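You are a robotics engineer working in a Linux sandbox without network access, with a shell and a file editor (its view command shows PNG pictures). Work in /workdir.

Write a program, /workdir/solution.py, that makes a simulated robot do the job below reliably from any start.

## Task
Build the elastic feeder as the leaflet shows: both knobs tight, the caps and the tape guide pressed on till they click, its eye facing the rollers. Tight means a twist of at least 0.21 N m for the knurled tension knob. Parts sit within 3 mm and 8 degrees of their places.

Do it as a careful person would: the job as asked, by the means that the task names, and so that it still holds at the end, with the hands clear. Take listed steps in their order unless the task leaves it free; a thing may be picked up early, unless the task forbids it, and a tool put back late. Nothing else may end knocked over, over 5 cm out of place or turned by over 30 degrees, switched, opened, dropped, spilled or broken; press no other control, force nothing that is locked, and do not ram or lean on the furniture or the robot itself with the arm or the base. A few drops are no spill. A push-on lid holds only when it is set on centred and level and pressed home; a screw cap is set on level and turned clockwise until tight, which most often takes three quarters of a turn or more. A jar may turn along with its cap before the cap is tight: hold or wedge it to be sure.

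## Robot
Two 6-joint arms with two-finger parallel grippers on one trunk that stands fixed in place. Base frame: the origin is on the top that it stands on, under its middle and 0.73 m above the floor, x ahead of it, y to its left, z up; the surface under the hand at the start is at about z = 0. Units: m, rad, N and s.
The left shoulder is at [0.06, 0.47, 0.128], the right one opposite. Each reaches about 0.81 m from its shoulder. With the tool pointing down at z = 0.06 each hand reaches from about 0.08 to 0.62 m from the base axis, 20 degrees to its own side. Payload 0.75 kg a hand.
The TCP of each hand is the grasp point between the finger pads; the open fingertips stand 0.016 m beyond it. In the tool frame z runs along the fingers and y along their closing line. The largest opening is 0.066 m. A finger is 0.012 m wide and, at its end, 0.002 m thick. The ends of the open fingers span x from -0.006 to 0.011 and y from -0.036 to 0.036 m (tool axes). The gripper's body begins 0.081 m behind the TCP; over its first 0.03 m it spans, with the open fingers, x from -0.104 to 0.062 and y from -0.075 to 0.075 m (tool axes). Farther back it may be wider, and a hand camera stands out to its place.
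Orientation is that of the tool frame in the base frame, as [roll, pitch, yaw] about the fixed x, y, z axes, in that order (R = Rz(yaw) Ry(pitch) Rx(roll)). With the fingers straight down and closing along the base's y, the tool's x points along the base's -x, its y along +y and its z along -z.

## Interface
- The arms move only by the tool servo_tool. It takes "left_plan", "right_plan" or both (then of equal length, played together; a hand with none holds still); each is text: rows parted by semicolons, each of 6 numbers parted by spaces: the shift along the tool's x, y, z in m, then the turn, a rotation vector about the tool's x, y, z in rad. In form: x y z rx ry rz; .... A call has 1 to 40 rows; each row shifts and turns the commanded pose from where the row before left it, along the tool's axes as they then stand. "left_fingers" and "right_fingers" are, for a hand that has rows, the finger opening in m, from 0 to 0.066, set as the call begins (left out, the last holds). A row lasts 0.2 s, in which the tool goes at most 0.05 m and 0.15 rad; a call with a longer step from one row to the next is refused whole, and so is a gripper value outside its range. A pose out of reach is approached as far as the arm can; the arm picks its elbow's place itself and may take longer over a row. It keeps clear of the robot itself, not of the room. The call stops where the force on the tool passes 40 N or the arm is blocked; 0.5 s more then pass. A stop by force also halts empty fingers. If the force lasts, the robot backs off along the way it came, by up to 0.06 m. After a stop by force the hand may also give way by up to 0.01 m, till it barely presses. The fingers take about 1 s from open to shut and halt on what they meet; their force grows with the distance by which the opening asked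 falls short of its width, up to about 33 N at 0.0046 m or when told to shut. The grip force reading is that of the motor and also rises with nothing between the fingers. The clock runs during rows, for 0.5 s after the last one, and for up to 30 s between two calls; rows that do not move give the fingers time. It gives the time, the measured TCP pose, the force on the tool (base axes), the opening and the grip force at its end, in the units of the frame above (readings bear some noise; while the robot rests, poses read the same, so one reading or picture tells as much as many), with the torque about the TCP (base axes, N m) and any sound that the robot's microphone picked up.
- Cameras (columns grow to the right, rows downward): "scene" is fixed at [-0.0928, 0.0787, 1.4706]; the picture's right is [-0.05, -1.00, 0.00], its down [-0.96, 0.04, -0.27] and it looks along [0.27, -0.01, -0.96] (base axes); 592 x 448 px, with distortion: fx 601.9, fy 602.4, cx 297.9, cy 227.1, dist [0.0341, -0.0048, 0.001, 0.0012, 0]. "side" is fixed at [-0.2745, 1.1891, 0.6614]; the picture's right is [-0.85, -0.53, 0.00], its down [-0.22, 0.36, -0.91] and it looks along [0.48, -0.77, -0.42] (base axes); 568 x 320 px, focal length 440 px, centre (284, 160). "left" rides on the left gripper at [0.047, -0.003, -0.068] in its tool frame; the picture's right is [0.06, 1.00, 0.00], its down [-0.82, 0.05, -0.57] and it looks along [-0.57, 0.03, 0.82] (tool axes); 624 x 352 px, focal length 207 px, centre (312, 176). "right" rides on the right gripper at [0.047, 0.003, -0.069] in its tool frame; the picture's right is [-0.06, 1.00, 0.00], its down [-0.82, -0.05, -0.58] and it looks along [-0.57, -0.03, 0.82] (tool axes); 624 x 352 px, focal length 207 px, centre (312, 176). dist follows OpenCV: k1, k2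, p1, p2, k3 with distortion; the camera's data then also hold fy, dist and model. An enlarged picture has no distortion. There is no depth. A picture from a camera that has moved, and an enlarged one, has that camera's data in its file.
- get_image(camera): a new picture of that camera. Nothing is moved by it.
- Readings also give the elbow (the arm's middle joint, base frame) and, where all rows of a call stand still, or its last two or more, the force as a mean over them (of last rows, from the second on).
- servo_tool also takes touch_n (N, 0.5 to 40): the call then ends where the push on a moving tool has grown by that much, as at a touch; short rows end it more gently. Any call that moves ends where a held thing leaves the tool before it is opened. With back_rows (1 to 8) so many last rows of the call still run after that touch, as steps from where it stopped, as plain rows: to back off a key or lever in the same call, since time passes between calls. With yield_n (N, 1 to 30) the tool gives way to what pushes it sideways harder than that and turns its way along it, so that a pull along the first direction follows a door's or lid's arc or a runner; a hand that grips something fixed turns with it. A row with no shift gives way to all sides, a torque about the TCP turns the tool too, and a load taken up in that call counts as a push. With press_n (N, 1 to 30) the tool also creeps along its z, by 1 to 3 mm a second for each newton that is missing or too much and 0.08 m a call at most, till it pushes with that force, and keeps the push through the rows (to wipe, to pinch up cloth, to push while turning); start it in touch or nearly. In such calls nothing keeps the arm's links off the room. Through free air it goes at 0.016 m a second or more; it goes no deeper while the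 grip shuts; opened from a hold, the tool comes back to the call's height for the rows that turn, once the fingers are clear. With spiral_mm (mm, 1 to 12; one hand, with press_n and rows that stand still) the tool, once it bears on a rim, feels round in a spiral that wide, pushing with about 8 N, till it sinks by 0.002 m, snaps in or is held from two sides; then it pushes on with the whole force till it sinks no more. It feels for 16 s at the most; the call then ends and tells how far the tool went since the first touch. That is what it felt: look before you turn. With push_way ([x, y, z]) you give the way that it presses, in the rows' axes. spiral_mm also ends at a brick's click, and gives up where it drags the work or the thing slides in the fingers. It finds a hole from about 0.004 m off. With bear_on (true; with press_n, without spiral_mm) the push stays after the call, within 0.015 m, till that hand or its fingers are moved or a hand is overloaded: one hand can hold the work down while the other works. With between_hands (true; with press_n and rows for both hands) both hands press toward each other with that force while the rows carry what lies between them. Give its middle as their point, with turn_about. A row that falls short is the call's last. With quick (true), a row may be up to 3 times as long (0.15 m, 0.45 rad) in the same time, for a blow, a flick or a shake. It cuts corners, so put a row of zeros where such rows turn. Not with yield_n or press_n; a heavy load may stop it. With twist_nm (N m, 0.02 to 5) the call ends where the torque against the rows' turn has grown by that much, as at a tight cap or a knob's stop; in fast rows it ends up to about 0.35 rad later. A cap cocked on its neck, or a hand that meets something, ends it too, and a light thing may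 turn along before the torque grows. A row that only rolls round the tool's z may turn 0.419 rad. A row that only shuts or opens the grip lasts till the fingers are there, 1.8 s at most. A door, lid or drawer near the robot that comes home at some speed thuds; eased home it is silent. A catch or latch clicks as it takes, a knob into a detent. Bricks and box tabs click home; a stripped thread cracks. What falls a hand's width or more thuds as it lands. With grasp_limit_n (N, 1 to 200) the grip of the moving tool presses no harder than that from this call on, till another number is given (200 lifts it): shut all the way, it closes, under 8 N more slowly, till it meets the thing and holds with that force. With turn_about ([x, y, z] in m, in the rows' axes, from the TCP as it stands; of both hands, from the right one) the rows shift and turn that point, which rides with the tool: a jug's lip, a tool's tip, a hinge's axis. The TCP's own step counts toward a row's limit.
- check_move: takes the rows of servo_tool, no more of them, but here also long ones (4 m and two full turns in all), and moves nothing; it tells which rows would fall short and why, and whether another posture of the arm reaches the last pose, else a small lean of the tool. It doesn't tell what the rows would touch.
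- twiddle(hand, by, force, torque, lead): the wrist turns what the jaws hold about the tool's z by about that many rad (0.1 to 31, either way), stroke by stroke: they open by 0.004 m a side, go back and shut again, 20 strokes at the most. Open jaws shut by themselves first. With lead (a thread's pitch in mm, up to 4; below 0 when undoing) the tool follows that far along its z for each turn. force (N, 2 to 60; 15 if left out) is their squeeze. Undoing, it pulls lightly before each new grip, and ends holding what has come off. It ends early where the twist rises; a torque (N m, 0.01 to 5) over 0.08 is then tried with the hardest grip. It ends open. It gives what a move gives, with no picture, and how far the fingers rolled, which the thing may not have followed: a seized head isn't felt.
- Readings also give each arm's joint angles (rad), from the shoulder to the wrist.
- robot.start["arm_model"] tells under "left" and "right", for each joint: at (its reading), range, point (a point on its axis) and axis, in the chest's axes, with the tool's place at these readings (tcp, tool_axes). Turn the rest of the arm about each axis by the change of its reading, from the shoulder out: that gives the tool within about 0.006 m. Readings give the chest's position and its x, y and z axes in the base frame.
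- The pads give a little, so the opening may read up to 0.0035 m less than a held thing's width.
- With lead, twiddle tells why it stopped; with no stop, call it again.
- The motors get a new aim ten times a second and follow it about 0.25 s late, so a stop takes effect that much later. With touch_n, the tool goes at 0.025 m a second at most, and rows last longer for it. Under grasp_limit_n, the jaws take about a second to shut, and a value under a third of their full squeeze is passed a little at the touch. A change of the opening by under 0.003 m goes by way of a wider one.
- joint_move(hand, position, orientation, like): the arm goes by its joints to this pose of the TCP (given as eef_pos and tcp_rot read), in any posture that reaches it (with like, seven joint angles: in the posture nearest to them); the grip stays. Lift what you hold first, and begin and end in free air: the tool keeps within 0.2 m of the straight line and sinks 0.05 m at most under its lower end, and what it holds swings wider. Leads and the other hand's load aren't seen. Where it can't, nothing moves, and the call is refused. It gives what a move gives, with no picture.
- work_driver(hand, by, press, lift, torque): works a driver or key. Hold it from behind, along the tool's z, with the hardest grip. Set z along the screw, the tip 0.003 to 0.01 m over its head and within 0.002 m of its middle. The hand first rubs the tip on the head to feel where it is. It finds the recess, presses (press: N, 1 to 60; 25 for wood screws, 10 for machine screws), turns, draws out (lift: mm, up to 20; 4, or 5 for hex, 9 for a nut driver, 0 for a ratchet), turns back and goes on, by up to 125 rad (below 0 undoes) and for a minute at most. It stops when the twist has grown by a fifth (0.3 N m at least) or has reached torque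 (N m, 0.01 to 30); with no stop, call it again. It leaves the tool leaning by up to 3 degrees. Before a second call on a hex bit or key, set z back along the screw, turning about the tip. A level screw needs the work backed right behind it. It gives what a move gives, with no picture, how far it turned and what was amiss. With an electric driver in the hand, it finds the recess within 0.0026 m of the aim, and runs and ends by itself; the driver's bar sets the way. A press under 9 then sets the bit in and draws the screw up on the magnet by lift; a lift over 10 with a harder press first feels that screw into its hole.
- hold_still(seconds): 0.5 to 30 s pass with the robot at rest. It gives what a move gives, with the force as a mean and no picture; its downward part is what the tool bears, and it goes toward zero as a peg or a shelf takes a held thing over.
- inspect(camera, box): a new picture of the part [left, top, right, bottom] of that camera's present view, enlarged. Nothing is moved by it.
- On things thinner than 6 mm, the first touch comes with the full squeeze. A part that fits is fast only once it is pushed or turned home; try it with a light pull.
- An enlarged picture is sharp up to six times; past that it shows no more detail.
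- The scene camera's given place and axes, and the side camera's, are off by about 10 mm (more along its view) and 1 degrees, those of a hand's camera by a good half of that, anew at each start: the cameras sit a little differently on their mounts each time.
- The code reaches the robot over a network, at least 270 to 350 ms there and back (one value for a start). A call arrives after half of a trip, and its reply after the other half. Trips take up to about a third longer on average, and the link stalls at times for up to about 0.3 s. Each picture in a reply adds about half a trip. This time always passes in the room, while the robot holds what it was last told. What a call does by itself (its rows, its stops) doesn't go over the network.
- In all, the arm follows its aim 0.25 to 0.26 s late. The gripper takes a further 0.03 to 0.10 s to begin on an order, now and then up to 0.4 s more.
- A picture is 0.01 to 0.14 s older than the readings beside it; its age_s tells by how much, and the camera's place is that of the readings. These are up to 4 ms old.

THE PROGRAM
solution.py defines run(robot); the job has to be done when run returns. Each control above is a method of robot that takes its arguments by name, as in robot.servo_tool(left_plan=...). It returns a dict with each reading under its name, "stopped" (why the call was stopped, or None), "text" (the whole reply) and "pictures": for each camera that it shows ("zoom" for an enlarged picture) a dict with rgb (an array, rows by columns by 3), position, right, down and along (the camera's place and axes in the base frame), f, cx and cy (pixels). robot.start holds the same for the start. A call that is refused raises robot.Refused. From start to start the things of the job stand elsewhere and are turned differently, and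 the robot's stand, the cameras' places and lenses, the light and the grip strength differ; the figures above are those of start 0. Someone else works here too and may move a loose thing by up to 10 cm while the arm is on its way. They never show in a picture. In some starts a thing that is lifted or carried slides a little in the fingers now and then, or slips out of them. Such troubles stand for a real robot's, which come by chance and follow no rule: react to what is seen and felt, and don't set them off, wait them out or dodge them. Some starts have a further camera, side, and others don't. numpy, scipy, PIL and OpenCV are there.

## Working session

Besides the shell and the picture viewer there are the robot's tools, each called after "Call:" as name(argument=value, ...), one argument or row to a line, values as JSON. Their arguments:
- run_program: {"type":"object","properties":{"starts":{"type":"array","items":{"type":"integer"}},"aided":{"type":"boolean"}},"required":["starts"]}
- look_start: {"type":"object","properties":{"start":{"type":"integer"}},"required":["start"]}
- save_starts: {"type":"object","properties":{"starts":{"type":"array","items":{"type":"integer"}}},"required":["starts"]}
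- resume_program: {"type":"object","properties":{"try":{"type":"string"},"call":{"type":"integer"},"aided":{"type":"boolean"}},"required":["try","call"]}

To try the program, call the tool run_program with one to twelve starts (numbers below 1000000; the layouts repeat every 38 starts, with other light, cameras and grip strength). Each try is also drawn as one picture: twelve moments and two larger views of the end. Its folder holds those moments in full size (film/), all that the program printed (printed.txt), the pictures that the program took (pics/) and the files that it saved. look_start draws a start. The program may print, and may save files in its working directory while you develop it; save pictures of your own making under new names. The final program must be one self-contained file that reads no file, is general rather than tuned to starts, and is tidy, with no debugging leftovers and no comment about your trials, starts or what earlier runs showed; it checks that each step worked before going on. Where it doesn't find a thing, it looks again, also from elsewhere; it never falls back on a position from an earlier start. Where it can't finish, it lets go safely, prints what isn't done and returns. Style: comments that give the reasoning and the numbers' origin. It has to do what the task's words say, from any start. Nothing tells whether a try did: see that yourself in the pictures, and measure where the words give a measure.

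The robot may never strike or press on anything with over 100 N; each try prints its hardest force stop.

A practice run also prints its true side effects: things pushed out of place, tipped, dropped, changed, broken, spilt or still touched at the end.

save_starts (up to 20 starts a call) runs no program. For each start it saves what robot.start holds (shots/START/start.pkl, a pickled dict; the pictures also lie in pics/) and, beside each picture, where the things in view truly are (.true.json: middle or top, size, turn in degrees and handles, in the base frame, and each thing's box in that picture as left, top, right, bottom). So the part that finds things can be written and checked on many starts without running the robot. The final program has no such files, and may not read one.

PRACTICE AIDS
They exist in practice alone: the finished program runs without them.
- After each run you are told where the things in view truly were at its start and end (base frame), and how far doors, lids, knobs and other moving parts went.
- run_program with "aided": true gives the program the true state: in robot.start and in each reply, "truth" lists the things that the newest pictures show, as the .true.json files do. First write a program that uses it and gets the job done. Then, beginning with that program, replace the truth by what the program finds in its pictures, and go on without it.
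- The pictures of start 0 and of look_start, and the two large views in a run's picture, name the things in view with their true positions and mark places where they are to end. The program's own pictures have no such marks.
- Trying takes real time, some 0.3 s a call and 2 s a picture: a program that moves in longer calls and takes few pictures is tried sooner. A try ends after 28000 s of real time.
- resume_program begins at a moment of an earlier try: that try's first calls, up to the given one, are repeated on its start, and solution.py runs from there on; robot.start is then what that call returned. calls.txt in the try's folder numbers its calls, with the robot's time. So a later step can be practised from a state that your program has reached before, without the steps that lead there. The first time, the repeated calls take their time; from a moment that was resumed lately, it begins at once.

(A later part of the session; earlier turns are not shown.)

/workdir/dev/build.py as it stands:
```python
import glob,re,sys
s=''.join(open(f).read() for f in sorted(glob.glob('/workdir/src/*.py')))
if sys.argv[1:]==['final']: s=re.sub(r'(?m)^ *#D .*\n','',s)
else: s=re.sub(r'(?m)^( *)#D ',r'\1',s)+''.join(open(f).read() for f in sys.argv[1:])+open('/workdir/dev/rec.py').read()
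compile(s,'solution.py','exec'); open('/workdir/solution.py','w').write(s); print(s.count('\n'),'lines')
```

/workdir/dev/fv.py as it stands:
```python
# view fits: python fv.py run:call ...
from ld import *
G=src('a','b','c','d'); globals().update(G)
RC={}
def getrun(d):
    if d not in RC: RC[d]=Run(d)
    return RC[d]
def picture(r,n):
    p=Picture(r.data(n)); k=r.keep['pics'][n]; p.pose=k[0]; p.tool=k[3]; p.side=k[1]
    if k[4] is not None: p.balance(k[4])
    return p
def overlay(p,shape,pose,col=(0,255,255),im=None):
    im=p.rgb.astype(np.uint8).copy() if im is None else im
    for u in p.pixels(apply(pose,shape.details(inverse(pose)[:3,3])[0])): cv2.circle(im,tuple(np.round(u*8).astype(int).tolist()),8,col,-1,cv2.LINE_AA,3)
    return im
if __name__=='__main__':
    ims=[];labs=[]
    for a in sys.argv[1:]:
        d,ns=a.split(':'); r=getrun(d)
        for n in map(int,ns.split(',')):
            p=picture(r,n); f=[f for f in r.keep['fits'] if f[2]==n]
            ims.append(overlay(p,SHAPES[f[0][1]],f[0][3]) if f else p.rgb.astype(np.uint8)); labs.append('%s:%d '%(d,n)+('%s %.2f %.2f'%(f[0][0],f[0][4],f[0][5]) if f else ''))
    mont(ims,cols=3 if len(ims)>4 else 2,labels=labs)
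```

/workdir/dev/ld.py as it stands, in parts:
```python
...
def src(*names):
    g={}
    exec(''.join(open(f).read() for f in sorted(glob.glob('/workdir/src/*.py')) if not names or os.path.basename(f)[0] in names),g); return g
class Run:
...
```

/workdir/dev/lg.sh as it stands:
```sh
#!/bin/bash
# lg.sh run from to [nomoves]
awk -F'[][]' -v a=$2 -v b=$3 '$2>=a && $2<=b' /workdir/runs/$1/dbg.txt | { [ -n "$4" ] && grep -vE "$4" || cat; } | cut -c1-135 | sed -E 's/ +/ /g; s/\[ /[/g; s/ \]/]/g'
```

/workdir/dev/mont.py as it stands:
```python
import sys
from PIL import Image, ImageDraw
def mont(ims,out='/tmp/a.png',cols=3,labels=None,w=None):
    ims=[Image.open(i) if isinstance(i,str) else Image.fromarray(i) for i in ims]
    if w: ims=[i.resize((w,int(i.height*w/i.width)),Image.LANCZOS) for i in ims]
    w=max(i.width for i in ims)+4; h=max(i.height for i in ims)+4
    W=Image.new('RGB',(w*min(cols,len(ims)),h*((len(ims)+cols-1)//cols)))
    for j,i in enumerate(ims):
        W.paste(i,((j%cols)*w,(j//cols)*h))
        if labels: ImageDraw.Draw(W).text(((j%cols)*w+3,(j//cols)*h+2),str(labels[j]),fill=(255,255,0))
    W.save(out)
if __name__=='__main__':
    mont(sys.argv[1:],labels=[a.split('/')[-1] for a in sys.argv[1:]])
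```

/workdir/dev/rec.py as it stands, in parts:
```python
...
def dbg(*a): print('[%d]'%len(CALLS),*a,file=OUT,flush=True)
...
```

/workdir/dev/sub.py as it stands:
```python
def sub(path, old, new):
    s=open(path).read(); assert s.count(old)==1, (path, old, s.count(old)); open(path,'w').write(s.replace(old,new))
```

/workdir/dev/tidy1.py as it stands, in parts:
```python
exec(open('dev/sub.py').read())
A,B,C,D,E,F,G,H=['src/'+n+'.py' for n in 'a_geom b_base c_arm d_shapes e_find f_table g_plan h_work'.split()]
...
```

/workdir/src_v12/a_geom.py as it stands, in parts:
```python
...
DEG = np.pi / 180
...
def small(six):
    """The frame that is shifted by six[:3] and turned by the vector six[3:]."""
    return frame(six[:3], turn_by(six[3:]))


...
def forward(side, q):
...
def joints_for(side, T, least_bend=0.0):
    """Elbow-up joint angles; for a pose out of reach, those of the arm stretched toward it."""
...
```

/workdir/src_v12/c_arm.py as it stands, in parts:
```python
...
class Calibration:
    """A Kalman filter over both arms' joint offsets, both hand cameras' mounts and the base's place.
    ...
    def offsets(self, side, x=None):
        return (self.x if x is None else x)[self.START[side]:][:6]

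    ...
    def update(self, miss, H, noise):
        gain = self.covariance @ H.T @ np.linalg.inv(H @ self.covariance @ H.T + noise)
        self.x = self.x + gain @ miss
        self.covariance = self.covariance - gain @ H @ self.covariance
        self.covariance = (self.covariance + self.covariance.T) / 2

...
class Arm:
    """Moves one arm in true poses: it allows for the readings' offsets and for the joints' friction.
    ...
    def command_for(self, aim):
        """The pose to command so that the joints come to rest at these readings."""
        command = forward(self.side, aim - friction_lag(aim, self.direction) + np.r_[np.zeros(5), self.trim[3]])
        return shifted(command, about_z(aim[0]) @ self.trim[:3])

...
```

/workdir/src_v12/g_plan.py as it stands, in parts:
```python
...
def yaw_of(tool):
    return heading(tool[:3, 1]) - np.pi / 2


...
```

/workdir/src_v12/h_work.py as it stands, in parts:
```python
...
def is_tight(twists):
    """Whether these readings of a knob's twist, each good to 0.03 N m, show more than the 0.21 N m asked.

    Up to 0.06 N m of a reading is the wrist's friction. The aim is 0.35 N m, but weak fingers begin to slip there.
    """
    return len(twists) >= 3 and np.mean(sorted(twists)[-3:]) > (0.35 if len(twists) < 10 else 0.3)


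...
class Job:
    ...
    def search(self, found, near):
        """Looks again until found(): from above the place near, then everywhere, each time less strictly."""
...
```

```bash
cd /workdir/dev; ./lg.sh 037_start303 156 192; echo; ./lg.sh 037_start310 190 215; grep -h -A12 "== the bridge" ../runs/03[237]_*/dbg.txt | grep -c x; for f in ../runs/03[237]_*/dbg.txt; do echo -n "$(basename $(dirname $f)) "; grep -m1 "== the bridge" $f | sed -E 's/.*tilt/tilt/; s/lean.*//' | tr '\n' ' '; grep -m2 "load bridge" $f | sed -E 's/.*bridge (\[[^]]*\]).*/\1/' | tr '\n' ' '; echo; done
```

```text
[156] on pin small roller [-0.5 0.1 -0.2] yaw -0.0 0.55
[157] . r 4 [383. -72. 90.] err [-0.7 -0.5 -4.2] F [0. -1. -2.] w 31.5 t [-0. -1. -2. 2.] 
[157] DONE the small roller on the back pin
[157] == the bridge on the middle pin right cost 0.8 direct [0.594 -0.386] tilt 0.00 lean 0.0
[158] . r 20 [595. -397. 99.] err [-1.2 -4. 0.8] F [0. -1. -2.] w 37.6 t [-0. -1. -2. 2.] 
[159] . r 0 [595. -388. 83.] err [0.2 -0.8 -0.5] F [2. 1. 1.] w 37.6 t [-0. -1. -2. 2.] 
[161] measure bridge [0.1 -0.2] yaw 24 z -0.1 0.93
[162] . r 0 [595. -395. 42.] err [0.1 0.1 -0.5] F [2. 1. 2.] w 37.6 t [-0. -1. -1. -2.] 
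[163] . r 0 [594. -389. 31.] err [-0.4 -0.2 -0.2] F [1. -0. 2.] w 37.6 t [-0. -1. -1. -2.] 
[164] measure bridge [-0.3 0.5] yaw 24 z -0.3 0.92
[165] . r 0 [594. -389. 18.] err [-0.3 -0.2 -0.1] F [1. -0. 2.] w 37.6 t [-0. -1. -1. -2.] 
[166] . r 5 [592. -389. 14.] err [-1.7 -0.1 -3.9] F [-3. -1. 2.] w 21.3 t [-0. -1. -1. -2.] 
[167] load bridge [1.6 -0.5 14.7] moved [-2.3 0.2 -0.6] [0.1 0. 0.] 0.89
[168] . r 49 [533. -322. 88.] err [188.9 -248.5 -17.4] F [-6. -2. -1.] w 0.0 t [-0. -1. -1. -2.] stopped in row 14 (right hand):
[168] SETBACK the bridge slipped out
[169] . r 6 [534. -321. 149.] err [1.1 0.3 -20.7] F [-0. 0. -2.] w 0.0 t [-0. -1. -1. -2.] 
[170] . r 0 [533. -322. 168.] err [0.4 -0.6 -2.] F [-0. -0. -2.] w 0.0 t [-0. -1. -1. -2.] 
[171] . r 5 [533. -323. 170.] err [0.6 -1. -0.] F [1. 0. -1.] w 0.0 t [-0. -1. -1. -2.] 
[172] . r 10 [438. -359. 236.] err [-0.6 -0.4 -0.5] F [-1. -0. -3.] w 65.7 t [-0. -1. -1. -2.] 
[173] . r 0 [438. -354. 222.] err [-0.1 -1.3 2.1] F [-0. 0. 2.] w 65.7 t [-0. -1. -1. -2.] 
[174] new bridge [0.562 -0.348] 0.91 []
[174] new cap [0.497 -0.364] 0.84 []
[174] == the bridge on the middle pin right cost 0.8 direct [0.562 -0.348] tilt 0.00 lean 0.0
[175] . r 14 [567. -357. 99.] err [2.5 -0.9 3.] F [-2. 0. -2.] w 38.0 t [-0. -1. -3. -2.] 
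[176] . r 0 [564. -351. 82.] err [0.4 -0.7 -1.] F [1. -0. 1.] w 38.0 t [-0. -1. -3. -2.] 
[179] leans bridge [0.93] []
[179] measure bridge [-0.2 -0.3] yaw 44 z -0.1 0.93
[180] . r 0 [564. -355. 42.] err [-0.2 -0.2 -0.5] F [2. 1. 2.] w 38.0 t [-0. -1. -2. 3.] 
[181] . r 0 [563. -350. 30.] err [0.2 -1. -0.7] F [1. 0. 1.] w 38.0 t [-0. -1. -2. 3.] 
[182] measure bridge [-0.4 0.3] yaw 44 z -0.3 0.91
[183] . r 0 [563. -348. 17.] err [0.2 0.5 -0.3] F [1. 1. 2.] w 38.0 t [-0. -1. -2. 3.] 
[184] . r 5 [562. -348. 15.] err [-0.5 0.5 -2.8] F [2. 0. 6.] w 21.3 t [-0. -1. -2. 3.] 
[185] load bridge [1.3 -0.6 15.4] moved [-0.6 -0. -0.2] [0.2 0. -0.1] 0.9
[186] . r 44 [350. -87. 91.] err [5.5 -13.7 -15.4] F [-4. -4. -2.] w 21.2 t [-0. -1. -2. 3.] 
[187] . r 44 [344. -73. 104.] err [0. 0.3 -2.4] F [-1. -1. -2.] w 21.2 t [-0. -1. -2. 3.] 
[188] . r 0 [339. -70. 93.] err [0. -0.8 -0.4] F [1. 0. 1.] w 21.2 t [-0. -1. -2. 3.] 
[189] load bridge [1.5 -0.5 18.2] moved [0.1 0.3 -2.8] [1.8 0. -0.3] 0.84
[190] base right surprise 4.0 [345.2 -4.7 -93.9] [-0. 1. -0. 0.2 -0.1 0.1]
[190] offset [1.46 -0.48] miss 1.78 over entry 13.7 [1.6 -0. -0.3]
[191] . r 0 [345. -73. 95.] err [0.2 -0.5 -2.5] F [-4. -4. -0.] w 21.2 t [0. -0. -1. 3.] 
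[192] . r 0 [340. -69. 85.] err [0.1 0.6 -0.2] F [1. 1. 2.] w 21.2 t [0. -0. -1. 3.] 

[190] base right surprise 0.7 [308.3 18.6 -87.3] [0.1 -0.6 -0. -0. 0. 0.1]
[191] on pin small roller [-0.1 -0.2 -0.6] yaw 0.0 0.68
[192] . r 4 [352. -42. 91.] err [-0.9 -0.4 0.1] F [0. -0. -3.] w 32.4 t [0. -1. 0. -1.] 
[192] DONE the small roller on the back pin
[192] == the bridge on the middle pin right cost 0.6 direct [0.418 -0.398] tilt 0.00 lean 0.0
[193] . r 21 [420. -403. 97.] err [-0.6 -0. 1.9] F [-2. 0. -1.] w 38.4 t [0. -1. 0. -1.] 
[194] . r 0 [420. -398. 85.] err [0.5 -1.2 1.9] F [0. -1. 1.] w 38.4 t [0. -1. 0. -1.] 
[196] measure bridge [0.1 -0.1] yaw -66 z -0.4 0.92
[197] . r 0 [421. -404. 43.] err [0.1 -0.2 0.6] F [-0. 0. 2.] w 38.4 t [-0. -0. -1. -2.] 
[198] . r 0 [420. -400. 30.] err [0.1 -1.5 -0.1] F [1. -0. 2.] w 38.4 t [-0. -0. -1. -2.] 
[199] measure bridge [-0.4 0.2] yaw -66 z -1.0 0.9
[200] . r 0 [420. -399. 17.] err [0.6 -0.9 0.2] F [1. 0. 2.] w 38.4 t [-0. -0. -1. -2.] 
[201] . r 5 [419. -398. 15.] err [-0.2 -0.3 -1.9] F [-1. -0. 3.] w 21.0 t [-0. -0. -1. -2.] 
[202] load bridge [2.3 -1.3 16.2] moved [1.6 -0.5 -0.1] [-0.1 -0. 0.5] 0.89
[203] . r 23 [427. -339. 81.] err [108.4 -292.5 -25.9] F [3. 2. -0.] w 0.0 t [-0. -0. -1. -2.] stopped in row 8 (right hand): 
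[203] SETBACK the bridge slipped out
[204] . r 6 [425. -342. 166.] err [-2.4 -2.8 -4.5] F [0. 0. -2.] w 0.0 t [-0. -0. -1. -2.] 
[205] . r 0 [427. -341. 171.] err [-0.1 -2. 0.7] F [-0. 0. -2.] w 0.0 t [-0. -0. -1. -2.] 
[206] . r 5 [427. -341. 171.] err [0.4 -1.8 1.3] F [1. 0. -1.] w 0.0 t [-0. -0. -1. -2.] 
[207] . r 8 [335. -381. 234.] err [1. -0.3 -0.3] F [-1. 0. -1.] w 65.8 t [-0. -0. -1. -2.] 
[208] . r 0 [333. -375. 221.] err [-0.2 -0.8 0.5] F [-0. 0. 2.] w 65.8 t [-0. -0. -1. -2.] 
[209] new bridge [0.44 -0.443] 0.85 []
[209] == the bridge on the middle pin right cost 0.7 direct [0.44 -0.443] tilt 0.00 lean 0.0
[210] . r 15 [441. -447. 94.] err [-0.8 0.4 -0.6] F [-0. 1. -2.] w 37.9 t [-0. -0. -2. -2.] 
[211] . r 0 [442. -442. 83.] err [0.8 -1. 0.2] F [0. -1. 1.] w 37.9 t [-0. -0. -2. -2.] 
[214] leans bridge [0.93] []
[214] measure bridge [0. -0.3] yaw -55 z -0.4 0.93
[215] . r 0 [441. -447. 43.] err [0.4 0.1 0.2] F [1. 0. 2.] w 37.9 t [-0. -1. -2. -1.] 
0
032_start152 tilt 0.00  [ 2.7 -0.9 16. ] [ 3.  -0.8 15.6] 
032_start153 tilt 0.00  [ 3.  -0.1 17.2] [ 3.1 -0.1 16.8] 
032_start154 tilt 0.00  [ 2.1 -0.  17.1] [ 2.  -0.1 16.7] 
032_start155 tilt 0.00  [ 2.1  0.4 16.4] [ 2.6  0.5 16.4] 
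032_start156 tilt 0.00  [ 3.  -0.1 15.5] [ 3.4 -0.2 14.9] 
032_start157 tilt 0.00  [ 1.9  0.4 17.3] [ 2.   0.4 17.4] 
032_start159 tilt 0.00  [ 2.2 -0.1 16.8] [ 2.2 -0.1 16.7] 
032_start160 tilt 0.00  [ 1.6 -0.3 15.8] [ 1.9 -0.3 15.5] 
032_start60 tilt 0.38  [-32.9   2.1  32.2] [-32.7   1.7  32.5] 
032_start98 tilt 0.29  [39.3 -2.5 28.9] [39.6 -2.3 28.7] 
033_start195 tilt 0.00  [ 2.2  0.4 17.4] [ 2.4  0.4 17.6] 
033_start196 tilt 0.00  [ 2.2 -0.3 17.1] [ 2.1 -0.4 17. ] 
033_start199 tilt 0.00  [ 2.1 -0.2 17.2] [ 2.2 -0.1 19.3] 
033_start200 tilt 0.00  [ 2.5  0.2 16.2] [ 2.2  0.1 16.2] 
033_start201 tilt 0.24  [ 4.4 -0.3 17.2] [ 4.4 -0.3 16.9] 
033_start203 tilt 0.00  [ 2.2 -0.4 16.9] [ 2.2 -0.4 16.6] 
033_start204 tilt 0.00  [ 1.7  0.3 15.9] [ 1.9  0.2 15.5] 
033_start206 tilt 0.48  [ 8.8 -1.  20.7] [ 8.6 -1.2 21.1] 
033_start208 tilt 0.26  [ 0.7 -0.7 17.2] [ 0.6 -0.6 16.8] 
033_start215 tilt 0.00  [ 2.5 -0.3 17.3] [ 2.8 -0.3 17.2] 
037_start303 tilt 0.00  [ 1.6 -0.5 14.7] [ 1.3 -0.6 15.4] 
037_start304 tilt 0.00  [ 2.5 -0.4 16.2] [ 2.5 -0.4 16.1] 
037_start305 tilt 0.00  [ 2.5 -0.1 17.3] [ 2.5 -0.  17.1] 
037_start306 tilt 0.00  [ 3.1 -0.6 17.3] [ 2.9 -0.6 17.2] 
037_start307 tilt 0.00  [ 1.7  0.2 14.7] [ 1.9  0.2 14.6] 
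037_start308 tilt 0.00  [ 2.3 -0.1 15.2] [ 2.4 -0.1 15.1] 
037_start309 tilt 0.00  [ 2.   0.6 16.3] [ 2.6  0.7 16.2] 
037_start310 tilt 0.00  [ 2.3 -1.3 16.2] [ 3.  -1.3 17.2] 
037_start311 tilt 0.00  [ 2.3 -0.4 15.9] [ 2.2 -0.4 15.9] 
037_start312 tilt 0.00  [ 2.4 -0.1 16.4] [ 2.4 -0.1 16.3] 
037_start313 tilt 0.00  [ 1.9 -0.5 17.4] [ 1.9 -0.5 17.4] 
037_start314 tilt 0.00  [ 2.   0.  18.3] [ 1.9  0.  18.4] 
```

```bash
cd /workdir; cat > dev/slides.py <<'E'
import re,glob,sys,numpy as np
for f in sorted(sum([glob.glob('runs/%s_*/dbg.txt'%p) for p in sys.argv[1:]],[])):
    out=[];first=None
    for l in open(f):
        if '==' in l or 'pressed' in l: first=None
        m=re.search(r'\[(\d+)\] load ([a-z ]+) \[([^\]]*)\] moved \[([^\]]*)\] \[([^\]]*)\] (\S+)',l)
        if m:
            mv=np.array(m.group(4).split(),float); tr=np.array(m.group(5).split(),float)
            if first and float(m.group(6))>.4 and (np.linalg.norm(mv)>1.5): out.append('%s:%s %.1f'%(m.group(1),m.group(2),np.linalg.norm(mv)))
            first=True
        m=re.search(r'\[(\d+)\] SETBACK the (.*) slipped',l)
        if m: out.append('%s:%s OUT'%m.groups())
    n=int(f.split('start')[1].split('/')[0]); print(f.split('/')[1],'L%d'%(n%38),'; '.join(out))
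E
python dev/slides.py 028 030 032 033 037
```

```text
028_start20 L20 
028_start21 L21 
028_start22 L22 
028_start23 L23 116:large roller 1.6
028_start24 L24 776:knob 2.1
028_start25 L25 606:knob 1.9
028_start26 L26 
028_start27 L27 
030_start119 L5 
030_start121 L7 
030_start122 L8 
030_start131 L17 503:spool OUT
030_start21 L21 
030_start22 L22 
030_start24 L24 
030_start25 L25 
032_start152 L0 
032_start153 L1 
032_start154 L2 
032_start155 L3 
032_start156 L4 525:spool 1.7
032_start157 L5 775:knob 3.2; 776:knob 2.5; 800:knob 2.5
032_start159 L7 
032_start160 L8 
032_start60 L22 836:knob 2.5; 845:knob 1.5
032_start98 L22 183:bridge 3.7
033_start195 L5 724:knob 2.5
033_start196 L6 787:knob 2.5
033_start199 L9 202:bridge 2.1; 319:guide 3.7; 320:guide 9.5; 619:collar 2.5
033_start200 L10 130:large roller 1.8; 466:plate 1.9; 581:spool 2.4; 703:knob 2.0
033_start201 L11 608:knob 2.5; 736:knob 1.8; 749:knob 1.9
033_start203 L13 
033_start204 L14 
033_start206 L16 
033_start208 L18 72:small roller 1.7; 151:small roller 1.6
033_start215 L25 237:cap OUT; 549:spool OUT; 840:knob 4.4
037_start303 L37 168:bridge OUT; 189:bridge 2.8; 614:knob 2.2; 756:knob 3.2
037_start304 L0 
037_start305 L1 
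037_start306 L2 
037_start307 L3 
037_start308 L4 
037_start309 L5 750:knob 2.9
037_start310 L6 113:large roller OUT; 203:bridge OUT
037_start311 L7 
037_start312 L8 107:large roller 3.0; 476:spool OUT; 497:spool 7.1
037_start313 L9 145:small roller 2.8; 650:knob 2.6; 794:knob 7.7; 795:knob OUT; 872:knob 2.4; 879:knob 5.0
037_start314 L10 783:knob 1.6
```

```bash
cd /workdir/dev; cat > x3.py <<'E'
from ld import *
g=src(); globals().update(g)
r=Run(sys.argv[1]); x,cov,gm=r.keep['cal']; cal=Calibration(); cal.x=x
for n in map(int,sys.argv[2].split(',')):
    name,k,rep=r.calls[n-1]; side='right' if 'right_plan' in k else 'left'
    mv=[m for m in r.keep['moves'] if m[0]<n and m[1]==side][-1]
    a=Arm.__new__(Arm); a.side=side; a.calibration=cal; a.trim=mv[4]; a.direction=mv[5]
    T=a.command_for(mv[2]); print(n,'from',(forward(side,mv[3]+cal.offsets(side))[:3,3]*1e3).round(), rep.get('stopped'), rep.get('heard'))
    for i,row in enumerate(k[side+'_plan'].split(';')[:int(sys.argv[3])]):
        v=np.array(row.split(),float); T=T@small(v); P=forward(side,joints_for(side,T)+cal.offsets(side))
        print(i+1,(P[:3,3]*1e3).round(),round(yaw_of(P)/DEG),(v[:3]*1e3).round())
E
python x3.py 037_start303 168 16; python x3.py 036_start37 90 24; python fv.py 037_start303:185,189 036_start37:89,92
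```

```text
168 from [ 592. -390.   15.] stopped in row 14 (right hand): the held thing left the tool; the commanded pose is now the measured one None
1 [ 597. -389.   45.] -66 [ -0.   2. -25.]
2 [ 599. -388.   70.] -66 [ -1.   2. -25.]
3 [ 598. -388.   91.] -66 [  0.  -1. -22.]
4 [ 597. -388.  113.] -66 [  0.  -1. -22.]
5 [ 588. -380.  110.] -60 [12. -5.  2.]
6 [ 580. -371.  110.] -54 [11. -2.  1.]
7 [ 573. -362.  109.] -49 [11. -1.  0.]
8 [ 565. -354.  109.] -43 [11. -0.  0.]
9 [ 558. -346.  108.] -37 [10.  0.  0.]
10 [ 551. -338.  108.] -32 [11.  2.  0.]
11 [ 543. -330.  107.] -26 [10.  3.  0.]
12 [ 536. -323.  107.] -21 [10.  3.  0.]
13 [ 528. -315.  106.] -15 [9. 4. 0.]
14 [ 521. -308.  106.] -9 [9. 5. 0.]
15 [ 517. -300.  106.] -4 [6. 7. 0.]
16 [ 513. -291.  130.] 2 [  4.   8. -24.]
90 from [ 576. -369.   16.] None None
1 [ 582. -367.   67.] -53 [ -2.   3. -48.]
2 [ 581. -367.   89.] -53 [  0.  -1. -22.]
3 [ 580. -367.  111.] -53 [  0.  -1. -22.]
4 [ 570. -345.  111.] -50 [23.  5. -1.]
5 [ 562. -323.  111.] -47 [22.  9.  0.]
6 [ 555. -301.  128.] -44 [ 21.   9. -17.]
7 [ 542. -281.  128.] -41 [23.  5. -1.]
8 [ 531. -260.  132.] -38 [22.  8. -4.]
9 [ 519. -240.  135.] -35 [21.  8. -2.]
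10 [ 506. -221.  139.] -33 [21.  8. -4.]
11 [ 492. -203.  144.] -30 [21.  8. -4.]
12 [ 486. -193.  133.] -28 [10.  5. 10.]
13 [ 480. -184.  123.] -27 [10.  5. 10.]
14 [ 464. -167.   88.] -24 [21.  8. 35.]
15 [ 450. -150.  109.] -21 [ 21.   9. -21.]
16 [ 433. -134.  109.] -18 [21.  9.  0.]
17 [ 416. -119.  109.] -15 [20.  9.  0.]
18 [ 399. -105.  109.] -12 [20.  9. -0.]
19 [380. -92. 113.] -9 [21.  8. -4.]
20 [362. -80. 118.] -7 [20.  9. -4.]
21 [343. -68. 118.] -4 [19. 10.  0.]
22 [351. -72. 132.] -4 [ -8.  -3. -15.]
23 [351. -72. 132.] -4 [0. 0. 0.]
```

View /tmp/a.png

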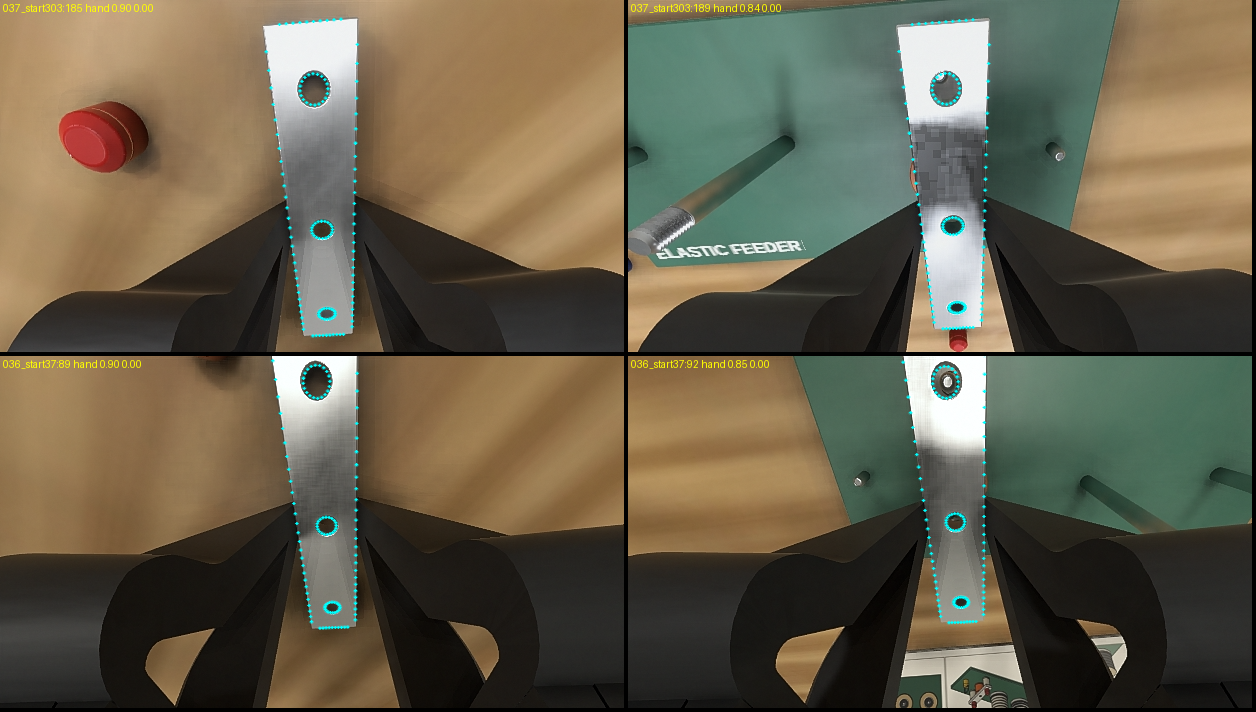

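```bash
cd /workdir; python - <<'E'
exec(open('dev/sub.py').read())
sub('src/h_work.py','''    return len(twists) >= 3 and np.mean(sorted(twists)[-3:]) > (0.35 if len(twists) < 10 else 0.3)''',
'''    firm = sorted(twist for twist in twists if twist > 0.21)
    return len(firm) >= 3 and np.mean(firm[-3:]) > (0.35 if len(firm) < 10 else 0.3)''')
E
python dev/build.py
```

```text
2386 lines
```

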